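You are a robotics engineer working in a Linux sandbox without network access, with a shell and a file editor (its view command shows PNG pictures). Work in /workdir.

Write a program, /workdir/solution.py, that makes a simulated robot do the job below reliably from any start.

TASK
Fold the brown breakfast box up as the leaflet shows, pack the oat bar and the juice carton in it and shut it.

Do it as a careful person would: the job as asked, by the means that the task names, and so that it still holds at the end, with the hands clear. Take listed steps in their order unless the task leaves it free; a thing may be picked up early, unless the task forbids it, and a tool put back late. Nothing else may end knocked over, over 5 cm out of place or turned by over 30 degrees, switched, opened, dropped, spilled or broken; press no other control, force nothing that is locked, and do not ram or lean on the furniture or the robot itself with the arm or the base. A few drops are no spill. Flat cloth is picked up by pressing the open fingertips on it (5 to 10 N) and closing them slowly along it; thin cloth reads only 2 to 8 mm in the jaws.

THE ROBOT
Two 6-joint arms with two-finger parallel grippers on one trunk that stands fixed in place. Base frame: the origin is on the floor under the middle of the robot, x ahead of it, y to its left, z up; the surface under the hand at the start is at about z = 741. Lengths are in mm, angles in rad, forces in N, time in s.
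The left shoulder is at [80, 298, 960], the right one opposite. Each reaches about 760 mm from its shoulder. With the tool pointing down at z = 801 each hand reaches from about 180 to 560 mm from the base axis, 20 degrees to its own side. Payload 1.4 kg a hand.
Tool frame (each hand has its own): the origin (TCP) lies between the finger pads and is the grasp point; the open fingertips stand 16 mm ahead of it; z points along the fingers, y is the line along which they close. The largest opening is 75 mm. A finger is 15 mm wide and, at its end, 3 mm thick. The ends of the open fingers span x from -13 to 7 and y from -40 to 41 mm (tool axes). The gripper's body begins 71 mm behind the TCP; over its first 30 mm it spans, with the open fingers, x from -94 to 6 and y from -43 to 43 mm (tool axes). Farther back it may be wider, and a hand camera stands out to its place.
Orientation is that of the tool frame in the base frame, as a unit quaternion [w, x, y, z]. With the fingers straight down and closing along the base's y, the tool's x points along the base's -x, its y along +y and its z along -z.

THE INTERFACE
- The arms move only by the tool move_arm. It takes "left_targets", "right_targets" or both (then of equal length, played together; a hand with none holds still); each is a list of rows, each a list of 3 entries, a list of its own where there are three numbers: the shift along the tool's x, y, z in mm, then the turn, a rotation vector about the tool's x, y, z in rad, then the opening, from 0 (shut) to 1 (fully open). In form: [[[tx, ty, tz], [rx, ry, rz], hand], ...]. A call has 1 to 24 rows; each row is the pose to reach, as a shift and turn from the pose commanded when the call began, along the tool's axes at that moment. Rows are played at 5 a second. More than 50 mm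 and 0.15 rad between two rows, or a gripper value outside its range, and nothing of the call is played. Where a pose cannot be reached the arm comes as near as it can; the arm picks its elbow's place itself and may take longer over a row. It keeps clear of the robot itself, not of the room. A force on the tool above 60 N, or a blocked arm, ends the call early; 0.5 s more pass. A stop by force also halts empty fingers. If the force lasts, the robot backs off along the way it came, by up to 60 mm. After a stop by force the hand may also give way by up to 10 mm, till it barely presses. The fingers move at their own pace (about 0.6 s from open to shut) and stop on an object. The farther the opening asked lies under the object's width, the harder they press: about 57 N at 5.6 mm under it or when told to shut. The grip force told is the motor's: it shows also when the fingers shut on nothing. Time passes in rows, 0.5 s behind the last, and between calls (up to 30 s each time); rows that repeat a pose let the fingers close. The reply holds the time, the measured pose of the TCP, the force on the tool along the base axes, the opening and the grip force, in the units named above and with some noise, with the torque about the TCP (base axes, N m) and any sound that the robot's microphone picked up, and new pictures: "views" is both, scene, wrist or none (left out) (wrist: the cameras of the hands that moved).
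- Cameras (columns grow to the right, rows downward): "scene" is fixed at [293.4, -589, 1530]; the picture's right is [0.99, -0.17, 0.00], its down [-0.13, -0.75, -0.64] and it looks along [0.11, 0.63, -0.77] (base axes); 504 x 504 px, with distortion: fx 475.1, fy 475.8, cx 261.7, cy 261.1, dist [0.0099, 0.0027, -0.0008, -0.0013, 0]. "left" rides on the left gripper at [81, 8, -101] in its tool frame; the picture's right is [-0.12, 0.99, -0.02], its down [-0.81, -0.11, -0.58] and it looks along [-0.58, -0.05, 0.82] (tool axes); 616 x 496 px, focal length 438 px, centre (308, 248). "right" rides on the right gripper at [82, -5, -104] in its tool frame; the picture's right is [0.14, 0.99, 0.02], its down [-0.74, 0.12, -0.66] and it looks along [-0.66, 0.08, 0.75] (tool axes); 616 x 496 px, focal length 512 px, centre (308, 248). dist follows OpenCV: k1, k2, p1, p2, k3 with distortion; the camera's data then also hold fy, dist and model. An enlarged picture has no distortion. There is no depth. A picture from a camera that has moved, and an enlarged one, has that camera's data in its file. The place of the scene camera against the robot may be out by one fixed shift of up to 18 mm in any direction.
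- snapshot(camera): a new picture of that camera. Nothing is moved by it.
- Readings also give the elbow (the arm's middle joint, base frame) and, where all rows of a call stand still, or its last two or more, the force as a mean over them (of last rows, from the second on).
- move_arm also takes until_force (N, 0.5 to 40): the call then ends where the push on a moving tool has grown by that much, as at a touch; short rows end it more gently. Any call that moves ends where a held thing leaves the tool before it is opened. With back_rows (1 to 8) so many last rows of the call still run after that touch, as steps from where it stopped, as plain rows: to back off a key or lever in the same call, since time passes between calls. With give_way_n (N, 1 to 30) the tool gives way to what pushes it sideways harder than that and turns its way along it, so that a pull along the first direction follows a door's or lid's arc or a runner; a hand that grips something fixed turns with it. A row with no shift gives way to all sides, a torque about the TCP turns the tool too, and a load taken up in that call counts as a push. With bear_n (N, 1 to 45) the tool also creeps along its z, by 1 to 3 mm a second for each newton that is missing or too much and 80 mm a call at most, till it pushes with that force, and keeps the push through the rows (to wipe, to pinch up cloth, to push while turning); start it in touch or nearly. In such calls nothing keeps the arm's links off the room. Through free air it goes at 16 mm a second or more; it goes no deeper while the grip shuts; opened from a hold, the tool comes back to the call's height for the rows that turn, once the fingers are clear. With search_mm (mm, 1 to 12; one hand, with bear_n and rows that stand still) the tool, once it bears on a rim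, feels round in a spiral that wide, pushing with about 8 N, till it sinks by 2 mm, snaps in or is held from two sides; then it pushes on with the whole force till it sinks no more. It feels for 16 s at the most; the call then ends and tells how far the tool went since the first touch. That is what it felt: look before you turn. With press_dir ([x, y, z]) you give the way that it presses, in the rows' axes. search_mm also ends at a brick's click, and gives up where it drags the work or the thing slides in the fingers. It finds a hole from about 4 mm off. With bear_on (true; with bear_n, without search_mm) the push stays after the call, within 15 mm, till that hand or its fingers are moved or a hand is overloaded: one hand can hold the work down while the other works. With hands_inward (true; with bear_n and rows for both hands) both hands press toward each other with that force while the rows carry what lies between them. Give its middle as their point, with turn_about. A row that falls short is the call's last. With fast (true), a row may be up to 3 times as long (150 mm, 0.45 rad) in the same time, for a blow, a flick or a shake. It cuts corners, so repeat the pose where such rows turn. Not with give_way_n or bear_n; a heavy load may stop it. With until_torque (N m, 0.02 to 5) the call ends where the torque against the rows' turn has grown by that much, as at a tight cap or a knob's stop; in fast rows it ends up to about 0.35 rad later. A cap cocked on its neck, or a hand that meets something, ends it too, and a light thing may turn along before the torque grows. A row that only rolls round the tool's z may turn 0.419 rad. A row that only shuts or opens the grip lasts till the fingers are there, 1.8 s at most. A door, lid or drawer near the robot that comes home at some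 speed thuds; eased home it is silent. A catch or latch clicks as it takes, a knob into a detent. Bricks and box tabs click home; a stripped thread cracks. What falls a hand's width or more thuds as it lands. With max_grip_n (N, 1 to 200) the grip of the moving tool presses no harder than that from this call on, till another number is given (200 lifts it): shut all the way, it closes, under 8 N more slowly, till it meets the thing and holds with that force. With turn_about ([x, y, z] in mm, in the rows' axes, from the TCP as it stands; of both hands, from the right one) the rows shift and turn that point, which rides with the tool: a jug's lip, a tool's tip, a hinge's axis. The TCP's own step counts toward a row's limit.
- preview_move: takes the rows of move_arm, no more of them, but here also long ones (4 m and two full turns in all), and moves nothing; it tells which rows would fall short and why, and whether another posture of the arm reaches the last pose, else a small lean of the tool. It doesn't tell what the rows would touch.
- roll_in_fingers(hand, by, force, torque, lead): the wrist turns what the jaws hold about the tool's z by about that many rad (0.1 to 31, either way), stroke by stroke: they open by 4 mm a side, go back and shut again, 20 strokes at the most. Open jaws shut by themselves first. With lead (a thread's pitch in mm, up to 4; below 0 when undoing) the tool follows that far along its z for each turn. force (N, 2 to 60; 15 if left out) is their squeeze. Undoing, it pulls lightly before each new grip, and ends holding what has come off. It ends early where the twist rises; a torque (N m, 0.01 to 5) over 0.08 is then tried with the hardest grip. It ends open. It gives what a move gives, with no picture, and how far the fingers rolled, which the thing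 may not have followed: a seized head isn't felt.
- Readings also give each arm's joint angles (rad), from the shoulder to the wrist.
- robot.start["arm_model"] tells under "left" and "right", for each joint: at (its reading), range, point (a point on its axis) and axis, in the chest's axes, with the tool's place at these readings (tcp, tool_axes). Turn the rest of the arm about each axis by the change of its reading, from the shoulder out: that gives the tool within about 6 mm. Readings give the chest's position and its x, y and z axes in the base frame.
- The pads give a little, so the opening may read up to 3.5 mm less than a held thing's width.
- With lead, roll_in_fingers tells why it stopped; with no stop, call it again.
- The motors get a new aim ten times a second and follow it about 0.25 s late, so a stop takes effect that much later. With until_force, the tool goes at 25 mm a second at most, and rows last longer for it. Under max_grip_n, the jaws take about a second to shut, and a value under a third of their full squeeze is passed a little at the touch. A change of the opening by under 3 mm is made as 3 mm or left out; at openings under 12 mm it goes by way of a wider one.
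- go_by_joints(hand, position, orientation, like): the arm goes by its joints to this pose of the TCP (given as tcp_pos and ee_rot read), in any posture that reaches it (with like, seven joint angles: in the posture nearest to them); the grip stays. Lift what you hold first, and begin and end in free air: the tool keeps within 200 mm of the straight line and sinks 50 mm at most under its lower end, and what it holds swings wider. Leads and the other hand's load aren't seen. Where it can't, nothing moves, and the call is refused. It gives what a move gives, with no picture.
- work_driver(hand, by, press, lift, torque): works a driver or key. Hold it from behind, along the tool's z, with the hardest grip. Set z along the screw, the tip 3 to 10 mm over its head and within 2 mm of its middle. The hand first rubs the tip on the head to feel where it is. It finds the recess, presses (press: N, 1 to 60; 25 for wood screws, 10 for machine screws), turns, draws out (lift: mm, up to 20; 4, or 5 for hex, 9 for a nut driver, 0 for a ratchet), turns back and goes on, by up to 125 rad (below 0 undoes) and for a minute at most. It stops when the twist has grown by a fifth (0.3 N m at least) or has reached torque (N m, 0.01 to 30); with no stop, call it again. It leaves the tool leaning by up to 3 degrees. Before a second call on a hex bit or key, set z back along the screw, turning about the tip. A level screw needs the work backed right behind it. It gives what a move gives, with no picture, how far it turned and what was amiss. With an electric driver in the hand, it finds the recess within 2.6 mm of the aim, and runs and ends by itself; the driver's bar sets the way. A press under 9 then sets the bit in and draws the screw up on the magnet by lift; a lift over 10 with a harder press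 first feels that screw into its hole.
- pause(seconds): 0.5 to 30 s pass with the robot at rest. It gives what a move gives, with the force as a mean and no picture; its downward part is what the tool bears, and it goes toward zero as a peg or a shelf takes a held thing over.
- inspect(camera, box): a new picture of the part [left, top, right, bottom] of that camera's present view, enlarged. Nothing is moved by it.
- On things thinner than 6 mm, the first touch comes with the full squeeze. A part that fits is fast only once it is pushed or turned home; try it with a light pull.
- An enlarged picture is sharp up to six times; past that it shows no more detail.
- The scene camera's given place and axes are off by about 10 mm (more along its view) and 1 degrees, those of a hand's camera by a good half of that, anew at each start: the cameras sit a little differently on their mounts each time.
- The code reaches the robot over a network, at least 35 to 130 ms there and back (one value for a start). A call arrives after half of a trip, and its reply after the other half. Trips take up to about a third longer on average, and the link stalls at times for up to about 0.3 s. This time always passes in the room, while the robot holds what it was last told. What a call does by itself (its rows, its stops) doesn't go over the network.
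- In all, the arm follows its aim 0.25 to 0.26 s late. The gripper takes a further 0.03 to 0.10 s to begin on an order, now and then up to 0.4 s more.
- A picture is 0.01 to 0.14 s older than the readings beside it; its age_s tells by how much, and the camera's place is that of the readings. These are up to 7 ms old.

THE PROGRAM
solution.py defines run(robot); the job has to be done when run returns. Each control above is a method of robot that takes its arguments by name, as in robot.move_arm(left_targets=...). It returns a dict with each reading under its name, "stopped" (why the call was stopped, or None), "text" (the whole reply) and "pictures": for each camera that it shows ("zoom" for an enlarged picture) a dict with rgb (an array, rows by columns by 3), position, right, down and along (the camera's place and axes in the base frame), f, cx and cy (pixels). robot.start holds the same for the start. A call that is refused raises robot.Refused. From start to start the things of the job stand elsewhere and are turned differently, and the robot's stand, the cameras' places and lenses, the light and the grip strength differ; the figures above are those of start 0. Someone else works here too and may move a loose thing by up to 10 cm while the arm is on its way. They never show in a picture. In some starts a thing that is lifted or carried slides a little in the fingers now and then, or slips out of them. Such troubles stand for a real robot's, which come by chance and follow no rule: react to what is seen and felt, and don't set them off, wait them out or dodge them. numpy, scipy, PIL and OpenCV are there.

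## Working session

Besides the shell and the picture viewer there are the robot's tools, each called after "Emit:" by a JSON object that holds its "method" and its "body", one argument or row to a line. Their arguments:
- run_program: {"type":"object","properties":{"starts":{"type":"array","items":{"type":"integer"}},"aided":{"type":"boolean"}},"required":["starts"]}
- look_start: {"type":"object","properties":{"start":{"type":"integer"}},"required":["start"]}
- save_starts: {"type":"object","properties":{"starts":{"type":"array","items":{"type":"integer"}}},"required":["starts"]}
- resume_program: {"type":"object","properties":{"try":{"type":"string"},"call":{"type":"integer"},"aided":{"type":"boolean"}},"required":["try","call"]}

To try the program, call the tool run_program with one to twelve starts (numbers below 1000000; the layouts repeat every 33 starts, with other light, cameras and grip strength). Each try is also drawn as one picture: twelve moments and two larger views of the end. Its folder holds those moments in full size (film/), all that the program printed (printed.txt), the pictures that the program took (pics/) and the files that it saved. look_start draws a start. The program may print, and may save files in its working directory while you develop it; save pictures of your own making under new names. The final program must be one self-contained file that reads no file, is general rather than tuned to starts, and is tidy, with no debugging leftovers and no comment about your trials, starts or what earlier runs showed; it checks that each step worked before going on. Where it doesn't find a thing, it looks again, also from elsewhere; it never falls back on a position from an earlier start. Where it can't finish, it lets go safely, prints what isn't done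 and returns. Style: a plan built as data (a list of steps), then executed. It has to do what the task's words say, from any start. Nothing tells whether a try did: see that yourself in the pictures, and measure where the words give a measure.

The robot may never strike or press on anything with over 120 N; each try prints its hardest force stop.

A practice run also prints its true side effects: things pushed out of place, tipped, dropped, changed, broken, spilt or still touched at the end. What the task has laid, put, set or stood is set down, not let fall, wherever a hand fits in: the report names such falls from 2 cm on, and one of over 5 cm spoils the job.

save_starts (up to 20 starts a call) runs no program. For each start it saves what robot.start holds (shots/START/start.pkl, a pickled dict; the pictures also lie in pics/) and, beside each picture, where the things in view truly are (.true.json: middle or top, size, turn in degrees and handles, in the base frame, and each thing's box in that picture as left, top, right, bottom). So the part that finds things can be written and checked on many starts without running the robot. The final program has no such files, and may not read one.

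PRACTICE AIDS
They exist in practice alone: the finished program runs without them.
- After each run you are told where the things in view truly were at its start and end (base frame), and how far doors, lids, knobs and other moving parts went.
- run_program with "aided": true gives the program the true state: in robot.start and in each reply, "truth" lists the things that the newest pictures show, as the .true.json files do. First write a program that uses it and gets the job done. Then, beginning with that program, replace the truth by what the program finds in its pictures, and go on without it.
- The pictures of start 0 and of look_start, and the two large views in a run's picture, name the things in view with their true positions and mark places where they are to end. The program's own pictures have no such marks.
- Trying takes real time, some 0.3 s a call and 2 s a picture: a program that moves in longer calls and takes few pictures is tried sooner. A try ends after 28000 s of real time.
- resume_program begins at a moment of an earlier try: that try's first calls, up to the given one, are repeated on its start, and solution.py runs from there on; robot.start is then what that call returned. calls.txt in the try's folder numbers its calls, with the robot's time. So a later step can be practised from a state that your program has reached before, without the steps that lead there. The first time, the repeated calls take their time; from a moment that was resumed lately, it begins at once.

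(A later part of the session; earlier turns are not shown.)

```bash
cd /workdir && cat src/c_arm.py
```

```text
# ---------------------------------------------------------------------------------- the arms

FULL = 75.
TIP = shift(0.5, 0, 14)
TOOL = shift(-44, 0, -166.3) @ DOWN
LOWEST = np.array([-2.583, -1.536, .035, -1.536, .035, -2.059])
HIGHEST = np.array([3.019, 2.059, 3.054, 1.536, 3.107, 2.059])
STIFFNESS = np.array([80, 80, 80, 10, 10, 10.])               # N m per rad
FRICTION = np.array([6, 7.6, 6.8, 20, 19, 20]) / 1e3          # rad that a moving joint trails
LOAD_FRICTION = np.array([0, 2.15, 2.15, 10, 12, 0]) / 1e3    # the same, per N m of load
FLEX = np.array([1, 1.2, 0, 6, 6, 6]) / 1e3                   # rad per N m that the motor doesn't read
PLAY = np.array([2.8, 2.8, 2.8, 6.5, 6.5, 6.5]) / 1e3         # rad of backlash to either side
MASSES = [(1, (0, 0, 132), 1.5), (2, (122, 0, 50), 1.), (3, (0, 0, -50), .5), (4, (0, 0, -35), .4),
          (5, (0, 0, -75), .7)]
SLACK = .15
TRUNK = Block(shift(58, 0, 830), np.array([100, 360, 45]))

# Balls that cover an arm: link, x, y, z, radius, and which way the ball moves as the jaws open.
BALLS = np.array(
    [(1, 0, 0, z, 44, 0) for z in (130, 200, 264)]
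    + [(2, x, 0, 60, r, 0) for x, r in ((30, 36), (80, 35), (125, 35), (165, 35), (205, 42), (248, 48))]
    + [(3, 44, 0, -36, 37, 0), (3, 71, 0, -76, 38, 0), (4, 5, 0, 0, 37, 0)]
    + [(6, -43, 0, -145, 33, 0), (6, -44, 0, -110, 32, 0)]
    + [(6, x, y, -86, 15, 0) for x in (-82, -45, -8) for y in (-30, 30)]
    + [(6, x, 0, z, r, 0) for x, z, r in ((25, -108, 9), (45, -110, 8), (65, -114, 8), (90, -118, 17))]
    + [(6, x, y * jaw, z, r, jaw) for jaw in (-1, 1) for x, y, z, r in
       ((0, 1, 9, 5), (-3, 2, -5, 6), (-10, 4, -22, 10), (-3, 10, -52, 12), (-40, 8, -50, 12), (-82, 12, -65, 10))],
    float)


class Arm:
    """Kinematics of one arm, its calibration, and what it was last told."""

    def __init__(self, side, reply):
        self.side, self.name = side, NAMES[side]
        self.shoulder = np.array([60, -300 * side, 960.])
        self.joints = [(shift(*self.shoulder), 2, side, 0), (shift(20), 1, 1, 0), (shift(z=264), 1, 1, np.pi / 2),
                       (shift(245, 0, 60), 1, 1, np.pi / 2), (shift(z=-74), 0, -side, np.pi / 2),
                       (np.eye(4), 2, -side, 0)]
        self.set_errors(np.zeros(23))
        self.friction, self.sag = np.ones(6), np.zeros(6)
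        self.read(reply)
        self.command, self.wanted = self.q.copy(), self.q.copy()
        self.motion, self.trim, self.wrench = np.zeros(6), np.zeros(6), np.zeros(6)
        self.goal, self.opening = self.tip(), FULL
        self.in_step = False

    def set_errors(self, errors):
        """Takes the errors of the shoulder's place, the camera's mount, the joints' zeros, flex and play."""
        self.errors = errors
        self.base = shift(*errors[3:6]) @ about(self.shoulder, turn((errors[:3] + (0, -16, 0)) / 1e3))
        self.mount = shift(*errors[9:12]) @ turn(errors[6:9] / 1e3)
        self.zeros = errors[12:18] / 1e3
        self.flex = FLEX + np.r_[0, errors[[18, 19, 20, 20, 20]]] / 1e3
        self.play = PLAY + np.repeat(errors[21:], 3) / 1e3

    def read(self, reply):
        pose = shift(*reply[f"{self.name}_tcp_pos"])
        pose[:3, :3] = Rotation.from_quat(np.roll(reply[f"{self.name}_ee_rot"], -1)).as_matrix()
        q = self.inverse(pose)
        self.q = np.delete(reply[f"{self.name}_joint angles"], 2) if q is None else q
        self.width = reply[f"{self.name}_opening"]

    def frames(self, q):
        """The poses of the six links and the tool, for one set of joint angles or many."""
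        pose, frames = np.eye(4), []
        for (offset, axis, sign, zero), angle in zip(self.joints, np.transpose(q)):
            pose = pose @ offset @ spin(axis, sign * (angle - zero))
            frames.append(pose)
        return np.stack(frames + [pose @ TOOL], -3)

    def tool(self, q):
        return self.frames(q)[-1]

    def inverse(self, tool):
        wrist = tool @ inv(TOOL)
        x, y, z = wrist[:3, 3] - self.shoulder
        bearing = np.arctan2(y, x)
        rest = spin(2, -bearing) @ wrist
        pitch, roll = np.arctan2(rest[0, 2], rest[2, 2]), np.arctan2(rest[1, 0], rest[1, 1])
        out, up = np.hypot(x, y) - 20 + 74 * np.sin(pitch), z + 74 * np.cos(pitch)
        upper, fore = 264, np.hypot(245, 60)
        bend = (out ** 2 + up ** 2 - upper ** 2 - fore ** 2) / (2 * upper * fore)
        if abs(bend) > 1:
            return None
        lift = np.arctan2(out, up) - np.arctan2(fore * np.sqrt(1 - bend ** 2), upper + fore * bend)
        elbow = np.arccos(bend) + np.arctan2(60, 245)
        return np.array([self.side * bearing, lift, elbow, pitch + np.pi - lift - elbow,
                         np.pi / 2 + self.side * np.arcsin(np.clip(rest[1, 2], -1, 1)), -self.side * roll])

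    def statics(self, q):
        """The torques of gravity on the joints, and the Jacobian (m, rad) of the fingertips."""
        frames = self.frames(q)
        axes = np.array([sign * frame[:3, axis] for (_, axis, sign, _), frame in zip(self.joints, frames)])
        origins, gravity = frames[:6, :3, 3], np.zeros(6)
        for link, centre, mass in MASSES:
            lever = apply(frames[link], centre) - origins
            gravity[:link + 1] += (9.81e-3 * mass * (lever[:, 0] * axes[:, 1] - lever[:, 1] * axes[:, 0]))[:link + 1]
        return gravity, np.hstack([np.cross(axes, (frames[6] @ TIP)[:3, 3] - origins) / 1e3, axes]).T

    def true_joints(self, q, motion=0, wrench=np.zeros(6)):
        gravity, jacobian = self.statics(q)
        load = gravity - jacobian.T @ wrench
        return q + self.zeros + self.flex * load + self.play * np.clip(load / .25 - motion, -1, 1)

    def tip(self):
        """Where the middle between the fingertips truly is."""
        return self.base @ self.tool(self.true_joints(self.q, self.motion, self.wrench)) @ TIP

    def solve(self, tip, slack=0.):
        """The joint readings that put the fingertips at a pose, or None if it is out of reach.

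        A wrist joint at its end may leave the hand's turn short by `slack` rad.
        """
        exact = self.inverse(inv(self.base) @ tip @ inv(TIP))
        if exact is None:
            return None
        exact = 2 * exact - self.true_joints(exact)
        q = exact.clip(LOWEST + .07, HIGHEST - .07)
        if (abs(q - exact) > np.repeat((0, slack), 3)).any():
            return None
        for _ in range(2 * int((q != exact).any())):
            lack = ((self.tool(exact) - self.tool(q)) @ TIP)[:3, 3]
            q[:3] += np.linalg.solve(self.statics(q)[1][:3, :3], lack / 1e3)
        return q

    def order(self, q, wrench):
        """The command that brings the soft joints to q while the hand exerts a wrench."""
        self.motion = np.clip(self.motion + (q - self.wanted) / .002, -1, 1)
        self.wanted, self.wrench = q, wrench
        gravity, jacobian = self.statics(q)
        torque = jacobian.T @ wrench
        lead = self.motion * self.friction * (FRICTION + LOAD_FRICTION * abs(gravity - torque))
        lead += self.true_joints(q) - self.true_joints(q, self.motion, wrench)
        return np.clip(q + lead + (torque - self.sag * gravity) / STIFFNESS + self.trim, LOWEST + .04, HIGHEST - .04)

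    def lack(self):
        """What the joints still lack of the posture that is wanted."""
        return self.true_joints(self.wanted) - self.true_joints(self.q, self.motion, self.wrench)

    def halt(self):
        """Drops what was wanted, so that the next move begins where the hand is."""
        self.wanted, self.goal, self.wrench, self.trim = self.q, self.tip(), np.zeros(6), np.zeros(6)

    def off_goal(self):
        return apart(self.tip(), self.goal)[0]

    def insist(self, share=.7):
        """Makes the next commands lead by more, where something holds the hand back."""
        self.trim = np.clip(self.trim + share * self.lack(), -.12, .12)

    def relax(self):
        self.trim = np.zeros(6)

    def learn_lag(self, views):
        """Learns each joint's friction and sag from how far it lagged its command in some views."""
        lags = np.array([view.command - view.q for view in views])
        gravity = np.array([self.statics(view.q)[0] for view in views])
        rubs = np.array([view.motion for view in views]) * (FRICTION + LOAD_FRICTION * abs(gravity))
        for joint, noise in enumerate(FRICTION / 3):
            causes = np.c_[rubs[:, joint], -gravity[:, joint] / STIFFNESS[joint]] / noise
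            rows, values = np.vstack([causes, np.diag([3, 25])]), np.r_[lags[:, joint] / noise, 3, 0]
            self.friction[joint], self.sag[joint] = np.linalg.lstsq(rows, values, rcond=None)[0]

    def balls(self, q, opening):
        local = np.c_[BALLS[:, 1:4], np.ones(len(BALLS))]
        local[:, 1] += BALLS[:, 5] * opening / 2
        frames = self.base @ self.frames(q + self.zeros)
        return np.einsum("...kij,kj->...ki", frames[..., BALLS[:, 0].astype(int), :3, :], local)


class Router:
    """Finds a way through free air for one arm, by its joints."""

    def __init__(self, arm, other, blocks, opening):
        self.arm, self.opening = arm, opening
        self.other = other.balls(other.q, other.opening)
        self.to_block = inv(np.array([block.pose for block in [TRUNK] + blocks]))[:, :3]
        self.half = np.array([block.half for block in [TRUNK] + blocks])

    def gaps(self, q):
        """For each posture, the gap to each block and to the other arm."""
        balls, radii = self.arm.balls(q, self.opening), BALLS[:, 4]
        local = np.einsum("bij,nkj->nkbi", self.to_block[..., :3], balls[:, 6:]) + self.to_block[..., 3]
        blocks = (norm(np.maximum(abs(local) - self.half, 0), axis=-1) - radii[6:, None]).min(1)
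        other = (norm(balls[:, :, None] - self.other, axis=-1) - radii[:, None] - radii).min((1, 2))
        return np.c_[blocks, other - 18]

    def length(self, start, end):
        return norm(self.arm.balls(start, 0) - self.arm.balls(end, 0), axis=-1).max(-1)

    def route(self, start, end):
        """The postures to pass, ending with `end`. Near its ends the way may be as tight as they are."""
        ends = np.array([start, end])
        at_ends = self.gaps(ends) - 2

        def free(first, second, margin):
            q = np.linspace(first, second, int(self.length(first, second) / 14) + 3)
            allowed = [gap + .25 * self.length(q, posture)[:, None] for posture, gap in zip(ends, at_ends)]
            return (self.gaps(q) >= np.minimum(np.minimum(*allowed), margin)).all()

        if free(start, end, 22):
            return [end]
        random = np.random.default_rng(0)
        detours = [(out, -up, fold * up, 0, 0, 0) for out in (.25, 0, -.25, -.5) for up in (.05, .3, .6) for fold in (0, 1)]
        detours += list(random.normal(size=(30, 6)) * random.uniform(.1, .45, (30, 1)))
        vias = (np.linspace(start, end, 5)[:, None] + detours).reshape(-1, 6)
        vias = vias.clip(LOWEST + (1, .9, .45, .5, .25, .15), HIGHEST - (1, .3, .4, .1, .25, .15))
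        vias = vias[self.gaps(vias).min(1) > 22]
        vias = vias[np.argsort(self.length(vias, start) + self.length(vias, end))]
        for margin in (22, 10):
            after, before = [], []
            for via in vias:
                from_start, to_end = free(start, via, margin), free(via, end, margin)
                if from_start and to_end:
                    return [via, end]
                after += [via] * int(from_start)
                before += [via] * int(to_end)
            for first, second in itertools.product(after[:45:3], before[:45:3]):
                if free(first, second, margin):
                    return [first, second, end]
        raise Trouble(f"the {self.arm.name} arm finds no free way")


# A waypoint: the fingertips' pose, the opening, and the force and moment (N m) to exert there.
# A pose or an opening that is left out stays as it is.
At = namedtuple("At", "pose opening force moment", defaults=(None, None, (0, 0, 0), (0, 0, 0)))


class Rig:
    """Moves the arms along true poses, making up for their soft joints."""

    def __init__(self, robot):
        self.robot = robot
        self.arms = {side: Arm(side, robot.start) for side in NAMES}
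        self.clicks = 0

    def call(self, control, **arguments):
        try:
            reply = getattr(self.robot, control)(**arguments)
        except self.robot.Refused as refusal:
            raise Trouble(f"{control} was refused: {refusal}") from refusal
        if "left_tcp_pos" in reply:
            for arm in self.arms.values():
                arm.read(reply)
        self.clicks += sum(line.count("click") for line in reply["text"].splitlines() if line.startswith("heard"))
        return reply

    def play(self, rows, **options):
        """Sends {arm: [(joint command, opening), ...]} to the robot.

        The robot also stops where card merely slides off a finger. The rows then go on from there.
        """
        stops = 0
        while any(rows.values()):
            targets = {}
            for arm, steps in rows.items():
                start = inv(arm.tool(arm.command))
                moves = [(start @ arm.tool(q), opening) for q, opening in steps[:24]]
                targets[f"{arm.name}_targets"] = [[move[:3, 3].tolist(), rotvec(move).tolist(), opening / FULL]
                                                  for move, opening in moves]
            reply = self.call("move_arm", **targets, **options)
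            reason = reply["stopped"] or "out of reach" in reply["text"] and "a pose was out of reach"
            if not reason:
                for arm, steps in rows.items():
                    arm.command = steps[:24][-1][0]
                rows = {arm: steps[24:] for arm, steps in rows.items()}
                continue
            slid, stops = re.search(r"row (\d+).*held thing", reason), stops + 1
            first, count = int(slid[1]) - 1 if slid else 0, max(map(len, rows.values()))
            rows = {arm: rows.get(arm, [(arm.command, arm.opening)] * count)[first:] for arm in self.arms.values()}
            for arm in rows:
                arm.command, arm.in_step = arm.q, False  # after a stop both arms hold where they are
            lost = any(f"{arm.name} hand" in reason and steps[0][1] == 0 and not 1.3 < arm.width < 11
                       for arm, steps in rows.items())
            if not slid or lost or stops > 8:
                for arm in rows:
                    arm.halt()
                raise (Slip if slid else Trouble)(reason)
            lead_in = {arm: [] for arm in rows}
            self.extend(lead_in, {arm: steps[0][0] for arm, steps in rows.items()})
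            rows = {arm: [(q, steps[0][1]) for q, _ in lead_in[arm]] + steps for arm, steps in rows.items()}

    @staticmethod
    def extend(rows, commands):
        """Adds one command for each arm to the rows, in as many rows as the robot needs for it."""
        last = {arm: rows[arm][-1][0] if rows[arm] else arm.command for arm in rows}
        steps = np.array([apart(arm.tool(last[arm]), arm.tool(commands[arm])) for arm in rows])
        count = int((steps / (46, 8)).max()) + 1
        for arm in rows:
            rows[arm] += [(q, arm.opening) for q in np.linspace(last[arm], commands[arm], count + 1)[1:]]

    def move(self, paths, frame, speed=150, dwell=0, **options):
        """Takes arms together along straight lines through their waypoints, given in a frame."""
        rows = {arm: [] for arm in paths}
        for index in range(max(map(len, paths.values()))):
            legs, seconds = {}, 0
            for arm, path in paths.items():
                point = path[min(index, len(path) - 1)]
                point = point if isinstance(point, At) else At(point)
                goal = arm.goal if point.pose is None else frame @ point.pose
                wrench = np.r_[frame[:3, :3] @ point.force, frame[:3, :3] @ point.moment]
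                arm.opening = arm.opening if point.opening is None else float(point.opening)
                legs[arm] = arm.goal, goal, arm.wrench, wrench
                distance, angle = apart(arm.goal, goal)
                seconds = max(seconds, distance / speed, angle / 35, norm((wrench - arm.wrench)[:3]) / 20)
            for share in np.linspace(0, 1, max(1, int(np.ceil(5 * seconds - .01))) + 1)[1:]:
                commands = {}
                for arm, (start, goal, before, after) in legs.items():
                    arm.goal = blend(start, goal, share)
                    q = arm.solve(arm.goal, SLACK)
                    if q is None:
                        raise Trouble(f"the {arm.name} arm cannot reach {arm.goal[:3, 3].round()}")
                    commands[arm] = arm.order(q, before + share * (after - before))
                self.extend(rows, commands)
        self.play({arm: steps + steps[-1:] * dwell for arm, steps in rows.items()}, **options)

    def resume_step(self, arm):
        """Gives an arm in free air an absolute command, so that the relative ones add up again."""
        tool = arm.tool(arm.command)
        self.call("go_by_joints", hand=arm.name, position=tool[:3, 3].tolist(),
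                  orientation=np.roll(Rotation.from_matrix(tool[:3, :3]).as_quat(), 1).tolist(),
                  like=np.insert(arm.command, 2, 0).tolist())
        arm.in_step = True

    def travel(self, arm, tip, blocks, opening=None):
        """Takes an arm through free air to a pose, round the blocks and the other arm."""
        end = arm.solve(tip, SLACK)
        if end is None:
            raise Trouble(f"the {arm.name} arm cannot reach {tip[:3, 3].round()}")
        opening = arm.opening if opening is None else float(opening)
        router = Router(arm, self.arms[-arm.side], blocks, max(opening, arm.opening))
        route = router.route(arm.wanted, end)
        if not arm.in_step:
            self.resume_step(arm)
        rows, arm.opening, arm.goal, arm.trim = {arm: []}, opening, tip, np.zeros(6)
        for via in route:
            start = arm.wanted
            count = int(max(router.length(start, via) / 26, norm(via - start) / .1)) + 3
            for share in (1 - cos(np.linspace(0, 180, count)[1:])) / 2:
                self.extend(rows, {arm: arm.order(start + share * (via - start), np.zeros(6))})
        self.play({arm: rows[arm] + rows[arm][-1:]})

    def settle(self, arm):
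        """Works off what a hand still lacks of its goal."""
        for _ in range(2):
            error = arm.lack()
            if arm.off_goal() < .8:
                return
            off = abs(error) > np.array([1, 1, 1, 2, 2, 6]) * 1.2e-3
            onward = np.sign(error) * arm.motion > .9
            arm.motion = np.where(off, np.sign(error), arm.motion)
            fresh = np.where(onward, arm.command + error, arm.order(arm.wanted, arm.wrench))
            rows = {arm: []}
            self.extend(rows, {arm: np.where(off, fresh, arm.command)})
            self.play({arm: rows[arm] + rows[arm][-1:]})
```

```bash
cd /workdir && cat src/f_job.py src/g_prepare.py
```

```text
# ----------------------------------------------------------------------------------- the job

ON_TABLE = (8, 8, 1, .3, .3, 2)  # how far a box that stands on the table may be off


class Job:
    """The robot, what it knows of the things, and the moves and looks that the steps are made of."""

    def __init__(self, robot):
        self.rig = Rig(robot)
        self.arms = self.rig.arms
        self.cameras = {side: Camera(arm, robot.start["pictures"][arm.name]) for side, arm in self.arms.items()}
        self.items = breakfast()
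        self.box = None
        self.holder = None  # the side whose hand holds the box
        self.creased = set()  # the sides whose wall no longer springs back onto the table
        self.level = 755.  # the table is no higher than this, till it has been seen
        self.near, self.far = 300., 640.  # between these the table is known to be there, and free of the leaflet's stand

    def blocks(self):
        table = Block(shift(500, 0, self.level - 50), np.array([400, 900, 50]))
        stand = Block(shift(self.far + 20, 0, self.level) @ ry(20) @ shift(50, 0, 200), np.array([50, 450, 200]))
        things = [item.block() for item in self.items.values() if item.pose is not None]
        return [table, stand] + things + (self.box.blocks() if self.box else [])

    def stand_at(self, x, y, angle):
        return shift(x, y, self.level) @ rz(angle)

    def bearing(self, side, point):
        """The direction from a point to an arm's shoulder."""
        x, y = self.arms[side].shoulder[:2] - point[:2]
        return np.degrees(np.arctan2(y, x))

    def fly(self, side, pose, opening=None):
        self.rig.travel(self.arms[side], pose, self.blocks(), opening)

    def reach(self, side, pose, opening=None):
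        """Goes through free air to a pose in the box frame."""
        self.fly(side, self.box.pose @ pose, opening)

    def rest(self, side):
        self.fly(side, shift(290, -390 * side, 950) @ aim(180), FULL)

    def go(self, side, *path, **options):
        """Goes straight through waypoints in the box frame."""
        self.together({side: path}, **options)

    def together(self, paths, frame=None, **options):
        frame = self.box.pose if frame is None else frame
        self.rig.move({self.arms[side]: path for side, path in paths.items()}, frame, **options)

    def miss(self, side):
        """Where a hand is, from its goal, along the box's axes."""
        arm = self.arms[side]
        return (arm.tip() - arm.goal)[:3, 3] @ self.box.pose[:3, :3]

    def pinch(self, *sides):
        """Shuts the fingers on card."""
        self.together({side: [At(opening=0)] for side in sides}, dwell=3, max_grip_n=200)
        self.check_pinch(*sides)

    def check_pinch(self, *sides):
        for side in sides:
            if self.arms[side].width < 1.3:
                raise Trouble(f"the {NAMES[side]} hand does not hold the card")

    def let_go(self, side, opening=25, back=70):
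        """Unloads a hand, opens it and draws it back along its fingers."""
        self.go(side, At(), At(opening=opening), dwell=2)
        if self.holder == side:
            self.holder = None
        self.go(side, self.arms[side].goal @ shift(z=-back), frame=BASE, speed=80, max_grip_n=200)

    def view(self, side):
        name = NAMES[side]
        picture = self.rig.call("snapshot", camera=name)["pictures"][name]
        return View(self.cameras[side], picture, self.arms[-side])

    def face(self, side, point, swing=0, lean_toward=0, lean=0, distance=300):
        """Aims a camera at a point, from as near to the given way as the arm can.

        The swing and the lean's direction count from the bearing of the shoulder.
        """
        arm, bearing = self.arms[side], self.bearing(side, point)
        router = Router(arm, self.arms[-side], self.blocks(), FULL)
        for ease, more in ((1, 0), (.85, 0), (.85, 10), (.6, 10), (.6, -15), (.4, 20), (0, 25), (0, 40)):
            orientation = aim(bearing + side * swing * ease, bearing + side * lean_toward * ease, lean + more)
            pose = self.cameras[side].tip_to_see(point, orientation, distance)
            q = arm.solve(pose)
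            if q is not None and q[1] > -.4 and .45 < q[2] < 2.8 and router.gaps(q[None]).min() > 25:
                self.fly(side, pose, FULL)
                return True
        return False

    def look(self, side, point, creases=None, loose=ON_TABLE, **ways):
        """Finds the box anew, aiming a camera at a point of it. `creases` tells how far each may be off."""
        return self.refit(self.views_of(side, point, **ways), creases, loose)

    def refit(self, views, creases=None, loose=ON_TABLE):
        """Fits the box as it is believed to be, and tries other angles for the creases that are in doubt."""
        def merit(fit):
            surprise = sum(abs(fit.box.angles[name] - self.box.angles[name]) / spread for name, spread in creases.items())
            sunk = max(0, self.level - 5 - min(block.pose[2, 3] for block in fit.box.blocks()))
            return cover.score(fit.box) + .15 * fit.agrees.sum() - .3 * (~fit.agrees).sum() - surprise - 20 * sunk

        creases, cover = creases or {}, Cover(views, self.level)
        fit = Fit(self.box, views, loose, creases)
        if fit.support() < .6:
            fit = max(fit, Fit(cover.search(self.box), views, loose, creases), key=merit)
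        for name, spread in creases.items():
            if spread > 5 and (fit.support(name) < .8 or fit.doubt(name) > 3):
                starts = [Box(fit.box.pose, {**fit.box.angles, name: self.box.angles[name] + step * spread})
                          for step in (-4.5, -3, -1.5, 1.5, 3, 4.5)]
                fit = max(fit, *(Fit(start, views, loose, creases) for start in starts), key=merit)
        return self.adopt(fit)

    def adopt(self, fit):
        if fit.support() < .5:
            raise Trouble("the box does not look as expected")
        self.box.pose = fit.box.pose
        self.box.angles.update(fit.box.angles)
        return fit

    def free_sides(self):
        return [side for side in NAMES if side != self.holder]

    def free_hands(self, keep=None):
        """Takes the hands, but for the one to keep, off whatever they touch."""
        for side, arm in self.arms.items():
            arm.halt()
            if side == keep and 1.3 < arm.width < 11:
                self.go(side, At(opening=0, force=-Z))
            elif self.box and arm.goal[2, 3] < self.level + 280:
                for back in (60, 25, 0):
                    with suppress(Trouble):
                        self.let_go(side, min(arm.width + 14, FULL), back)
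                        break

    def recover(self, creases):
        """Gets ready to try a step again: frees the hands and sees how the box and some creases stand."""
        self.free_hands(self.holder)
        for side in self.free_sides():
            self.rest(side)
        if self.box:
            middles = [block.pose[:3, 3] for name, block in zip(PANELS, Box(BASE, self.box.angles).blocks()) if name in creases]
            views = [view for side in self.free_sides()
                     for view in self.views_of(side, np.mean([(40 * side, 0, 40), *middles], 0))]
            self.refit(views, dict.fromkeys(creases, 15), (15, 15, 1, .5, .5, 5))

    def views_of(self, side, point, ways=((0, 0, 15), (55, 20, 15))):
        """Views of a point of the box from several ways."""
        return [self.view(side) for way in ways if self.face(side, apply(self.box.pose, point), *way)] or [self.view(side)]


# ------------------------------------------------------------------------------ getting ready

# For the right hand: where its camera stands and which way it looks.
SURVEY = [(350, -220, -85), (250, -350, -10), (230, -150, 15), (300, -300, 80)]
# For the right hand: the offset of the point looked at, swing, way of the lean, lean, distance.
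TOUR = [(90, 0, 90, 35, 40, 290), (90, 0, 60, 70, 20, 340), (90, 0, 90, 0, 50, 290), (0, 0, 80, 0, 30, 320),
        (0, -110, 60, -70, 50, 280), (60, 0, 90, -70, 50, 280), (0, -60, 0, -30, 10, 330), (60, 0, -90, -70, 20, 300),
        (60, 0, -90, 0, 0, 320), (90, 0, -90, 0, 40, 290), (0, -110, -90, 35, 50, 280), (0, -110, -30, 70, 50, 330),
        (0, 40, -90, 70, 55, 280)]

# For the right hand: where a thing may wait, the best place first.
ASIDE = [(585, -335), (500, -370), (400, -370), (520, -440), (400, -480)]


def survey(job, side):
    views = []
    for x, y, way in SURVEY:
        job.fly(side, shift(x + 80 * cos(way), side * (y + 80 * sin(way)), 975) @ aim(180 + side * way, 180, 3), FULL)
        views.append(job.view(side))
    job.rest(side)
    return views


def learn_the_place(job):
    """Finds the flat blank and the two things, and calibrates both arms on the blank."""
    for side in sorted(NAMES, key=lambda side: side * job.arms[side].goal[1, 3]):
        job.rest(side)
    views = {side: survey(job, side) for side in NAMES}
    for side, camera in job.cameras.items():
        camera.learn_white(views[side])
    rough, _ = find_flat(views[1] + views[-1], shift(380, 0, 740), 280, range(-180, 180, 4))
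    calibration = Calibration(list(job.cameras.values()), rough)
    middle = apply(rough, (0, 40, 0))
    for side, camera in job.cameras.items():
        for dx, dy, *way in TOUR:
            point = np.clip(middle[0], 370, 410) + dx, side * (np.clip(side * middle[1] - 60, -150, 30) + dy), 740
            if job.face(side, np.array(point), *way):
                views[side].append(job.view(side))
                calibration.add(views[side][-1])
        job.rest(side)
        camera.arm.learn_lag(views[side])
    if min(map(calibration.agreeing, job.cameras.values())) < 7:
        raise Trouble("the views of the blank do not agree")
    job.box, job.level = Box(calibration.place), calibration.place[2, 3]
    job.near, job.far = apply(job.box.pose, RIM_POINT)[:, 0].min() + 10, max(farthest(job.box.pose) + 8, 630)
    for arm in job.arms.values():
        arm.goal = arm.base @ arm.tool(arm.true_joints(arm.wanted)) @ TIP
    for view in views[1] + views[-1]:
        view.pose = view.camera.pose(view)
    for item in job.items.values():
        guess_item(job, item, views[1] + views[-1])


def farthest(pose):
    return apply(pose, RIM_POINT)[:, 0].max()


def guess_item(job, item, views):
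    """Takes the place that the most views agree on."""
    spots = [spot for view in views if (spot := item.spot(view, job.level))]
    if spots:
        def backing(spot):
            return sum(merit * max(0, 1 - norm(place - spot[1]) / 70) for merit, place, _ in spots)
        item.pose = shift(*max(spots, key=backing)[1])
    return bool(spots)


def side_of(job, item):
    return 1 if item.pose[1, 3] < job.box.pose[1, 3] else -1


def find_item(job, item):
    """Measures a thing from close by, and looks round for it if it is not there."""
    for _ in range(4):
        error = np.inf
        if item.pose is not None:
            side = side_of(job, item)
            views = [job.view(side) for swing in (55, -55) if job.face(side, item.pose[:3, 3], swing, distance=290)]
            error = item.measure(views, job.level)
        if error < 2.5:
            return
        if np.isinf(error):
            for side in job.free_sides():
                job.rest(side)
            guess_item(job, item, [view for side in job.free_sides() for view in survey(job, side)])
    raise Trouble(f"the {item.name} is not to be found")


def grip_pose(item, flip, lean, slant=0):
    """The fingertips' pose in a thing's own frame, for a grip across its middle."""
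    orientation = rz(flip) @ rx(slant) @ aim(0, 0, lean)
    height = 6.5 + .1 * lean + item.size[1] / 2 * abs(sin(slant))
    along = orientation[:3, 2]
    return shift(*(0, 0, item.size[2] / 2) + along * (height - item.size[2] / 2) / along[2]) @ orientation


def take(job, item, grip):
    """Grips a thing. Gives up, with the hand above it, if it has been moved meanwhile."""
    side, before = side_of(job, item), item.pose
    arm, opening = job.arms[side], min(item.size[1] + 24, FULL)
    job.fly(side, before @ grip @ shift(z=-45), opening)
    if not item.seen_at(before, job.view(side), 6):
        return False
    job.go(side, grip, frame=before, speed=50)
    job.rig.settle(arm)
    job.go(side, At(opening=0), dwell=12, max_grip_n=item.grip)
    if not holds(job, side, item):
        job.let_go(side, opening, 45)
        return False
    return True


def holds(job, side, item):
    return -8 < job.arms[side].width - item.size[1] < 14


def place_aside(job, side):
    """The best place beside the blank that it does not sweep over on its way to lying square."""
    places = [job.stand_at(x, y * side, job.bearing(side, (x, y * side))) for x, y in ASIDE]
    if job.box.angles["back wall"] > 45:
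        return places[0]
    card = np.vstack([apply(stage, RIM_POINT) for stage in squaring(job, np.linspace(0, 1, 12))])
    return max(places, key=lambda place: min((abs(apply(inv(place), card)[:, :2]) - (60, 26)).max(1).min(), 15))


def is_aside(job, item):
    place = place_aside(job, side_of(job, item))
    return apart(place, item.pose)[0] < 25 and abs(wrap(heading(item.pose) - heading(place), 180)) < 25


def way_aside(job, item, side):
    """A grip, and the places and height by which it takes a thing aside or, failing that, nearer to hand.

    A thing that can only be gripped askew is not lifted, but slid.
    """
    arm, options = job.arms[side], []
    router = Router(arm, job.arms[-side], job.blocks()[1:2], FULL)
    for flip, lean, slant in itertools.product((0, 180), (-22, -10, 5, 15, 22, 28, 35), (0, 7, -7, 14, -14, 21, -21)):
        grip, handy = grip_pose(item, flip, lean, slant), job.stand_at(440, -300 * side, 180 - flip)
        distance, angle = apart(item.pose, handy)
        goals = [(40, blend(item.pose, handy, 1 / max(1, distance / 110, angle / 60)))]
        goals += [(0, place_aside(job, side) @ rz(-flip))] * (abs(slant) < 10)
        for cost, goal in goals:
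            places = [blend(item.pose, goal, share) for share in np.linspace(0, 1, 6)]
            postures = [arm.solve(place @ grip @ shift(z=-back)) for place in places for back in (0, 50)]
            if all(q is not None and q[2] > .45 for q in postures):
                room = router.gaps(np.array(postures)).min()
                cost += 2 * abs(slant) + abs(lean - 12) / 3 + max(0, 20 - room)
                options += [(cost, grip, places, 12 * (abs(slant) < 10))] * bool(room > 0)
    if not options:
        raise Trouble(f"the {item.name} is out of reach")
    return min(options, key=lambda option: option[0])[1:]


def put_aside(job, name):
    """Moves a thing, just above the table, to where it is out of the way and easy to take."""
    item = job.items[name]
    for _ in range(7):
        find_item(job, item)
        side = side_of(job, item)
        if is_aside(job, item):
            return
        grip, places, lift = way_aside(job, item, side)
        if take(job, item, grip):
            carried = [At(place @ shift(z=lift) @ grip, force=(0, 0, item.weight * bool(lift))) for place in places]
            job.go(side, carried[0], *carried, frame=BASE, speed=80)
            job.go(side, places[-1] @ grip, frame=BASE, speed=30)
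            job.let_go(side, FULL, 50)
            item.pose = places[-1]
    raise Trouble(f"the {name} is still in the way")


# Where a fingertip can move the blank: x, y, the way that it pushes, and how far off that way it can push.
TOP_SEATS = [(x, y, 0, 120) for y, row in ((-95, (-70, 0, 70)), (0, (-215, -140, 140, 215)), (100, (-70, 0, 70)),
                                           (205, (-120, 0, 120)), (290, (0,))) for x in row]
RIM_SEATS = [(side * x, y, 90 + side * (way - 90), spread) for side in NAMES for x, y, way, spread in (
    (70, -139, 90, 18), (171, -105, 180, 18), (171, -72, 135, 58), (232, -65, 92, 18), (254, 0, 180, 18),
    (232, 65, -92, 18), (171, 72, -135, 58), (161, 215, 180, 18), (96, 264, -145, 50), (50, 332, -90, 18))]


def look_at_blank(job):
    views = [job.view(side) for side in NAMES
             if job.face(side, apply(job.box.pose, (0, 40, 0)) - (0, 100 * side, 0), distance=320)]
    rough, _ = find_flat(views, job.box.pose, 140, range(-40, 41, 4))
    job.adopt(Fit(Box(job.stand_at(*rough[:2, 3], heading(rough))), views, (8, 8, .01, .01, .01, 3), idle=.5))


def squaring(job, shares):
    """Poses of the blank on its way to lying square before the robot, clear of the leaflet's stand."""
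    stages = [blend(job.box.pose, job.stand_at(min(job.far - 330, 325), 10, -91), share) for share in shares]
    limit = max(job.far, farthest(job.box.pose))
    return [shift(min(0, limit - farthest(stage))) @ stage for stage in stages]


def square_blank(job):
    """Slides the blank till it lies before the robot with its lid pointing away.

    Two fingertips press on top of it. Where they slip on the card, they push on its rim instead.
    """
    def travelled(start, end):
        return (apply(end, RIM_POINT) - apply(start, RIM_POINT)).ravel()

    look_at_blank(job)
    on_top, overshoot = True, 1.1
    for attempt in range(12):
        distance, angle = apart(*squaring(job, (0, 1)))
        if distance < 10 + attempt and angle < 2.5 + attempt / 3:
            return
        stages = squaring(job, np.linspace(0, min(overshoot, 40 / max(angle, 1), 170 / distance), 6))
        paths = slide_paths(job, stages, on_top)
        job.rest(-1)
        for side, path in paths.items():
            job.fly(side, path[0], 0)
        job.box = Box(stages[4])
        job.together(paths, frame=BASE, speed=55)
        look_at_blank(job)
        meant, made = travelled(stages[0], stages[-1]), travelled(stages[0], job.box.pose)
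        followed = made @ meant / (meant @ meant)
        if followed < .4 and abs(meant).max() > 35:
            on_top, overshoot = not on_top, 1.1
        else:
            overshoot = 1 / np.clip(followed, .5, 1)
    raise Trouble("the blank does not slide into place")


def slide_paths(job, stages, on_top):
    """For both hands, waypoints that set a fingertip on or beside the blank, take it through the stages and leave it.

    Of the pairs of seats within reach, it takes the one that best overcomes the table's friction.
    """
    def wrench(point, force):
        (x, y, _), (fx, fy, _) = np.subtract(point, middle), force
        return fx, fy, (x * fy - y * fx) / radius

    def track(side, x, y, way, spread):
        def pose(stage, back=0, up=0):
            return shift(*apply(stage @ shift(x, y) @ rz(way), (-back, 0, height + up))) @ aim(yaw, bearing, lean)

        arm, points = job.arms[side], np.array([apply(stage, (x, y, 0)) for stage in stages])
        bearing, lean = job.bearing(side, points[2]), np.interp(norm(points - arm.shoulder, axis=1).max(), (380, 520), (0, 20))
        yaw = bearing + 65 * side
        if not on_top:  # fingers that lie along a slit of the rim wedge in it
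            yaw += np.clip(wrap(heading(stages[3]) + 90 - yaw, 180), -45, 45)
        poses = [pose(stages[0], run_up), *map(pose, stages)]
        postures = [arm.solve(each, SLACK) for each in poses]
        if any(q is None for q in postures) or points[:, 0].min() < job.near:
            return None
        if Router(arm, job.arms[-side], obstacles, 0).gaps(np.array(postures))[:, :-1].min() < 25:
            return None
        drags = unit(np.diff(np.vstack([2 * points[0] - points[1], points]), axis=0))
        inward = drags @ apply(rz(bearing), X)  # friction lifts a finger that is drawn in, and presses down one that is pushed out
        presses = np.full(len(drags), 7) if on_top else 1.7 + inward
        sliding = [At(each, force=pull * drag - press * Z) for each, drag, press in zip(poses[1:], drags, presses)]
        path = [pose(stages[0], run_up, 25), poses[0], At(poses[0], force=-presses[0] * Z), *sliding, sliding[-1],
                At(poses[-1], force=-presses[-1] * Z), pose(stages[-1], run_up), pose(stages[-1], run_up, 28)]
        strain = max(norm(point[:2] - (400, stage[1, 3] * .6 - 190 * side)) for point, stage in zip(points, stages))
        pushes = [wrench((x, y, 0), apply(rz(way + off), X)) for off in (-spread, 0, spread)]
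        return path, strain + 150 * (not on_top) * max(0, -inward.min()), pushes, arm.balls(np.array(postures), 0)

    def cost(pair):
        _, strains, pushes, (right, left) = zip(*pair)
        gap = (norm(right[:, :, None] - left[:, None], axis=-1) - BALLS[:, 4:5] - BALLS[:, 4]).min()
        lack = np.mean([nnls(np.vstack(pushes).T, need)[1] for need in needs])
        return sum(strains) + 100 * max(0, 55 - gap) + 2500 * lack

    seats, height, run_up, pull = (TOP_SEATS, 5, 0, 3.2) if on_top else (RIM_SEATS, 2, 18, 2)
    middle, radius, obstacles = np.array([0, 65, 0]), 150, job.blocks()[1:-len(PANELS)]
    steps = [inv(before) @ after for before, after in zip(stages[::2], stages[1::2])]
    needs = [unit(apply(step, middle) - middle + radius * rotvec(step)) for step in steps]
    pairs = list(itertools.product(*(filter(None, [track(side, *seat) for seat in seats]) for side in NAMES)))
    if not pairs:
        raise Trouble("the blank is out of reach")
    return {side: path for side, (path, *_) in zip(NAMES, min(pairs, key=cost))}
```

```bash
cd /workdir && cat src/h_walls.py src/i_sides.py
```

```text
# ------------------------------------------------------------------- the front and back walls

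def one_finger(point, orientation, toward, opening, force=(0, 0, 0)):
    """The waypoint that puts one fingertip at a point: of the two, the one that lies toward a direction."""
    jaw = np.sign(orientation[:3, 1] @ toward)
    return At(shift(*point) @ orientation @ shift(y=-jaw * opening / 2), opening, force)


def edge_grip(x, y, wrist, camera):
    """A pinch on the flat blank, with the wrist and the camera toward two bearings at right angles."""
    return shift(x, y, THICK / 2) @ aim(camera, wrist, 90)


def tilted(side, angle):
    """Lifts one side of the box by turning it about the floor's other side."""
    return about((-108 * side, 0, 0), ry(-angle * side))


def flick_ear(job, push):
    """Lifts the right back ear off the table, by pushing a fingertip on its edge and drawing it up."""
    def at(point, force=(0, 0, 0)):
        return one_finger(point, aim(-90, 0, 10), X, 50, force)

    edge = np.array([167, 96, 0.])
    job.reach(1, at(edge + (5, 0, 30)).pose, 50)
    job.go(1, at(edge + (5, 0, 6)), at(edge + 4 * X, -1.5 * Z), *[at(edge, (-push, 0, up)) for up in (-2.5, -1, 0, 1)],
           speed=30)
    folds = [swung("right back ear", 0, angle) for angle in (12, 24, 36, 48, 60)]
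    job.go(1, *[at(apply(fold, edge), fold[:3, :3] @ (-push, 0, 1)) for fold in folds],
           at(edge + (-15, 0, 55)), at(edge + (10, 0, 70)), speed=60)
    job.box.angles["right back ear"] = 20


def take_back_ear(job):
    """Pinches the right back ear while the left hand holds the blank down. Gives the grip on the flat wall."""
    ear, angles = "right back ear", job.box.angles
    pin = shift(-40, 15, THICK) @ aim(200, 200, 20)
    job.reach(-1, shift(z=25) @ pin, FULL)
    job.go(-1, pin, At(force=-4 * Z), speed=60)
    for push in (5.5, 7, 8.5, 6.5, 8):
        if angles[ear] < 14 and angles["back wall"] < 15:
            job.go(-1, At(force=-4 * push * Z))
            flick_ear(job, push)
            job.look(1, (110, 60, 0), {ear: 15}, ways=[(-50, 0, 25)])
    if angles[ear] < 14 and angles["back wall"] < 15:
        raise Trouble("the ear does not come off the table")

    orientation, wall = aim(-90, 0, 45) @ ry(16), swung("back wall", angles["back wall"])
    points = [((185, 103, 35), 36), ((180, 103, 7), 36), ((148, 103, 7), 36)]
    points += [(apply(swung(ear, 0, angle), (105 + out, 103, 0)), opening)
               for out, angle, opening in ((42, 25, 36), (38, 45, 30), (16, 45, 20), (16, 45, 12))]
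    path = [one_finger(point, orientation, X, opening) for point, opening in points]
    grip = shift(*apply(swung(ear, 0, 45), (121, 103, THICK / 2))) @ orientation
    job.reach(1, wall @ path[0].pose, 36)
    job.go(1, *path, At(grip, 0), frame=job.box.pose @ wall, speed=80, dwell=3)
    job.go(-1, At(), shift(z=40) @ pin)
    angles[ear] = 45
    job.check_pinch(1)
    return grip


def raise_back_wall(job):
    """The right hand draws the back wall up by its ear; the left takes it over and keeps it upright."""
    def hold(angle, out=0):
        return swung("back wall", angle) @ edge_grip(-93, 123, 148, 58) @ shift(z=-out)

    job.look(1, (60, 40, 0), {"back wall": 3, "right back ear": 3})
    grip = take_back_ear(job)
    job.reach(-1, shift(-260, -30, 110) @ aim(-110))
    job.go(1, *[swung("back wall", angle) @ grip for angle in np.linspace(job.box.angles["back wall"], 73, 7)])
    job.box.angles["back wall"], job.box.pose = 71, job.stand_at(360, -25, -81)
    job.go(1, swung("back wall", 73) @ grip, speed=60)
    job.look(-1, (-70, 60, 30), {"back wall": 6, "lid": 2}, loose=(12, 12, 2, 2, 1, 4))

    angle = job.box.angles["back wall"]
    job.reach(-1, hold(angle, 80), 40)
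    job.go(-1, hold(angle))
    job.pinch(-1)
    job.holder = -1
    job.let_go(1)
    job.together({-1: [hold(between) for between in np.linspace(angle, 94, 4)],
                  1: [shift(260, 0, 120) @ aim(-60, -20, 35)]})
    job.box.pose = job.stand_at(475, -15, -86)
    job.box.angles.update({"back wall": 94, "right back ear": 22})
    job.go(-1, hold(94), speed=50)
    job.arms[-1].insist(1)
    job.go(-1, hold(94), At(force=-Z))
    job.look(1, (60, 0, 30), {"back wall": 3, "right back ear": 8})
    if job.box.angles["back wall"] < 85:
        raise Trouble("the back wall is not upright")


def raise_front_wall(job):
    """The left hand tips the box, so that the right can pinch the front ear and draw the wall up by it."""
    def grip(wall, ear, out=0):
        return swung("right front ear", wall, ear) @ edge_grip(127, -102.5, -42, -132) @ shift(z=-out)

    held, tilt, start = inv(job.box.pose) @ job.arms[-1].goal, tilted(1, 8), job.box.angles["front wall"]
    if start > 35:
        return
    scoop = grip(start, 40)
    job.reach(1, tilt @ shift(60, 0, 30) @ scoop, 50)
    job.together({-1: [tilt @ held], 1: [At(), tilt @ shift(50, 0, -14) @ scoop]})
    job.go(1, tilt @ shift(8, 0, -14) @ scoop, At(tilt @ shift(z=-6) @ scoop, 24), At(tilt @ scoop, 0), speed=50, dwell=3)
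    job.together({-1: [At(held, force=-2 * Z)], 1: [grip(start, 52)]}, speed=60)
    job.check_pinch(1, -1)
    job.go(1, *[At(grip(wall, np.interp(wall, (0, 40, 80, 105), (52, 35, -10, -5))), force=-2 * Z)
                for wall in np.linspace(start, 105, 8)])
    job.go(1, grip(80, 0), grip(60, 5), speed=80)
    job.let_go(1)
    job.box.angles.update({"front wall": 52, "right front ear": 0})
    job.look(1, (60, -30, 30), {"front wall": 10, "right front ear": 12})
    if job.box.angles["front wall"] < 35:
        raise Trouble("the front wall did not come up")


def crease_front_wall(job):
    """Presses the front wall far over, so that it stands upright when it has sprung back."""
    def pose(y, z, lean):
        return shift(-35, y, z) @ ry(12) @ aim(0, -90, lean)

    def on_wall(angle):
        return pose(*apply(swung("front wall", angle), (0, -122.5, -1.5))[1:], np.interp(angle, (40, 140), (25, 12)))

    def push(angle):
        return np.interp(angle, (50, 90, 138, 142, 150), (0, 3.5, 6, 10, 20)) * apply(rx(-min(angle, 150)), Z)

    def press(angles, speed):
        job.together({1: [At(on_wall(angle), force=push(angle)) for angle in angles],
                      -1: [At(force=(0, min(0, .5 - push(angle) @ (0, 1, .4 * (angle > 90))), -1)) for angle in angles]},
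                     speed=speed)

    job.reach(1, pose(-135, 100, 15), 0)
    job.go(1, pose(-130, 25, 22))
    press((55, 65, 78, 90, 100, 110, 120, 130, 138), 60)
    press((142, 150, 160), 40)
    job.rig.call("pause", seconds=15)
    press((130, 115), 50)
    job.together({1: [on_wall(angle) for angle in (100, 85, 70, 60)] + [pose(-110, 120, 15)], -1: [At(force=-Z)]}, speed=50)
    job.box.angles.update({"front wall": 89, "right front ear": -14, "left front ear": -18})
    job.look(1, (60, -30, 30), {"front wall": 7, "right front ear": 10, "left front ear": 5, "back wall": 2})
    if job.box.angles["front wall"] < 72:
        raise Trouble("the front wall does not stay upright")


def lean_back_wall(job, angle):
    """Sets the back wall to an angle, if the left hand holds it."""
    if job.holder == -1:
        held = inv(job.box.pose) @ job.arms[-1].goal
        job.go(-1, At(swung("back wall", angle - job.box.angles["back wall"]) @ held, force=-3 * Z), speed=20, dwell=2)
        job.box.angles["back wall"] = angle


# ------------------------------------------------------------------- the ears and side walls

ENDS = {1: "back", -1: "front"}
# For the right hand, with the ear at 0, 45, 100 and 145 degrees: camera's side, way of the lean, lean.
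EAR_AIMS = {1: [(-115, -14, 54), (-115, -8, 49), (-130, -30, 47), (-135, -60, 42)],
            -1: [(-150, -75, 22), (-135, -37, 42), (-130, -20, 42), (-130, -10, 42)]}


def side_parts(side):
    return [f"{NAMES[side]} {part}" for part in ("outer wall", "wall top", "inner wall", "front ear", "back ear")]


def fold_ear(job, side, end):
    """Sweeps an ear far into the box with the shut fingers, so that it springs back to about square."""
    def at(angle, out=41, up=20):
        point = apply(swung(ear, angles[wall], angle), (side * (105 + out), end * (66.5 + up), -2.5))
        way = [np.interp(angle, (0, 45, 100, 145), column) for column in zip(*EAR_AIMS[end])]
        return shift(*point) @ mirrored(side, aim(*way))

    wall, ear, angles = f"{ENDS[end]} wall", f"{NAMES[side]} {ENDS[end]} ear", job.box.angles
    arm, start = job.arms[side], angles[ear]
    if start > 79:
        return
    lean_back_wall(job, 86)  # keeps its ear off the floor and the lid's wing clear of the side wall
    if end > 0:
        approach, pressing = [at(start, 100, 70), at(start - 20, 95, 30), at(start - 35, 45)], At(force=1.5 * Y)
    else:
        approach, pressing = [at(start - 35, 55, 100), at(start - 35, 55)], At()
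    job.reach(side, approach[0], 0)
    job.go(side, *approach)
    job.go(side, *map(at, np.linspace(start - 10, 147, 9)), pressing, speed=70, dwell=2)
    for _ in range(3):
        if end * job.miss(side)[1] < -8:
            arm.insist(.5)
            job.go(side, pressing, dwell=2)
    job.rig.call("pause", seconds=10)
    arm.relax()
    job.go(side, *map(at, np.linspace(130, 55, 5)), shift(45 * side, 0, 65) @ at(55), speed=80)
    angles[ear] = 81
    job.look(side, (80 * side, 0, 30), {ear: 12, "front wall": 7, "back wall": 2})
    if angles[ear] < 55:
        raise Trouble("the ear does not stay folded")


def side_wall_finger(side, x, y, z, lean, back, opening, force=(0, 0, 0)):
    """A waypoint for the finger that faces the middle of the box, given as for the right hand."""
    at = one_finger((x, y, z), ry(lean) @ rx(back) @ aim(-90), -X, opening)
    return At(mirrored(side, at.pose), opening, np.multiply(force, (side, 1, 1)))


def rolling(side, inner, down=0, clear=0):
    """A waypoint with one fingertip on the inner wall, and the other by the middle of the upright outer wall."""
    top = min(.85 * inner, 88)
    x, y, z = apply(swung("right inner wall", 90, top, inner - top), (min(210 + inner / 4, 231), 15, -1.5))
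    across = 109.5 + np.interp(inner, (70, 90, 120), (11, 8, 0)) - x
    up = max(z - 42 + max(inner - 105, 0) / 4, 0)
    lean = np.degrees(np.arctan2(up, across))
    return side_wall_finger(side, x + clear, y, z, lean, 38, min(np.hypot(across, up), FULL), (-min(down / 2, 1.2), 0, -down))


def raise_side_wall(job, side):
    """Scoops a side wall off the table and stands it up. Leaves the open fingers astride its top."""
    def under(x, z, lean):
        return side_wall_finger(side, x, 0, z, lean, 25, 0)

    def raising(outer, inner, opening=0):
        fold = swung("right inner wall", outer, inner / 2, inner / 2)
        point = apply(fold, (170 + .8 * opening if limp else 224, 15, -1.5))
        return side_wall_finger(side, *point, 56, 38, opening, outer / 55 * fold[:3, 2])

    limp = sum(job.box.angles[name] for name in side_parts(side)[1:3]) > 10  # a bent top passes no push on
    held = inv(job.box.pose) @ job.arms[-side].goal
    holding_down = At(tilted(side, -1) @ held, force=-6 * Z)
    if side in job.creased:
        job.reach(side, rolling(side, 50, clear=125).pose, FULL)
        job.together({-side: [holding_down], side: [rolling(side, 50, clear=20)]}, speed=50)
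    else:
        job.rig.clicks = 0  # the wall's two tabs may click home at any moment from here on
        job.reach(side, under(275, 60, 45).pose, 0)
        job.together({-side: [tilted(side, 7) @ held], side: [At(), under(268, 10, 52)]})
        job.go(side, under(232, 10, 52), speed=60)
        job.together({-side: [holding_down], side: [under(225, 30, 55)]}, speed=60)
        job.go(side, *map(raising, (20, 40, 60, 78, 90), (35, 30, 20, 12, 15)), speed=80)
        if side * job.miss(side)[0] > 16:
            job.go(side, raising(60, 0).pose, raising(25, 0).pose, speed=80)
            raise Trouble("the side wall does not come up")
        job.go(side, *[raising(90, 15 + .3 * opening, opening) for opening in (0, 9, 18, 27, 36, 44, 52, 60, 68)], speed=60)


def roll_side_wall(job, side):
    """Rolls the inner part of a side wall over the ears and draws it in between the fingers."""
    arm, parts = job.arms[side], side_parts(side)
    if side not in job.creased:
        for end in ENDS:  # the wall catches under an ear that stands out
            fold_ear(job, side, end)
    raise_side_wall(job, side)
    for clear in (0, 7, 14):  # the outer fingertip may catch on the wall's top
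        job.go(side, *[rolling(side, inner, inner / 30, clear) for inner in (50, 50, 70, 90)],
               rolling(side, 105, 3.5), speed=45, dwell=1)
        if job.miss(side)[2] < -10:
            job.creased.discard(side)
            raise Trouble("the side wall has slipped off the finger")
        if arm.off_goal() < 14:
            break
    job.box.angles.update(zip(parts, (45, 30, 0)))
    job.creased.add(side)
    job.go(side, *[rolling(side, *stage) for stage in ((120, 3.5), (135, 3), (147, 2.4))], speed=40, dwell=1)
    if arm.off_goal() > 20:
        raise Trouble("the inner wall does not roll in")
    for squeezed in (97, 99, 100, 100):  # the tabs scrape over the floor for the last centimetre
        job.go(side, *[side_wall_finger(side, x, 15, z, 0, 38, 110 - x, (0, 0, -2))
                       for x, z in ((78, 26), (82, 18), (82, 17), (88, 17), (92, 17), (squeezed, 17))], speed=25, dwell=3)
        if arm.width < 14.5:
            break
    else:
        raise Trouble("the inner wall does not come home")
    job.box.angles.update({**dict.fromkeys(parts, 90), "front wall": 88.5})
    lean_back_wall(job, 88)
    seat_tabs(job, side)


def seat_tabs(job, side):
    """Presses the wall's top down with the palm while the fingers guide the tabs to their slots."""
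    def at(z, opening, down=0):
        return At(mirrored(side, shift(104.5, 24, z) @ rx(46) @ aim(-90)), opening, -down * Z)

    job.go(side, At(opening=20), at(32, 20), at(21, 20), at(21, 20, 8), speed=25)
    for opening, push in ((7.5, 14), (6.5, 14), (8, 16), (5.5, 16), (7, 20), (5, 20), (8.5, 24), (7, 24), (6, 24)):
        job.go(side, at(21, opening, push - 4), *[at(21, opening, push)] * 10)
        job.go(side, at(21, 14, push), dwell=6)
        if job.rig.clicks >= 2:
            break
    job.go(side, at(21, None), at(21, 24), At(), at(110, 24), speed=80)
    job.look(side, (60 * side, 0, 30))
    if job.rig.clicks < 2:
        raise Trouble("the tabs did not click")


def hold_side_wall(job, side, x, y, angle):
    """Takes the box over by a finished side wall and sets it at a place."""
    grip = shift(105 * side, -5, 35) @ rx(39) @ aim(-90)
    if job.holder != side:
        job.reach(side, grip @ shift(z=-70), 30)
        job.go(side, grip)
        job.pinch(side)
        if job.holder:
            job.let_go(-side, 30, 90)
        job.holder = side
    job.rest(-side)
    job.box.pose = job.stand_at(x, y, angle)
    job.go(side, At(grip, force=-2 * Z), At(), At(), At(opening=22), speed=40, dwell=2)
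    job.rig.settle(job.arms[side])
    job.pinch(side)
    job.go(side, At(force=-2 * Z))
    job.look(-side, (-70 * side, 0, 30), {"back wall": 2})
```

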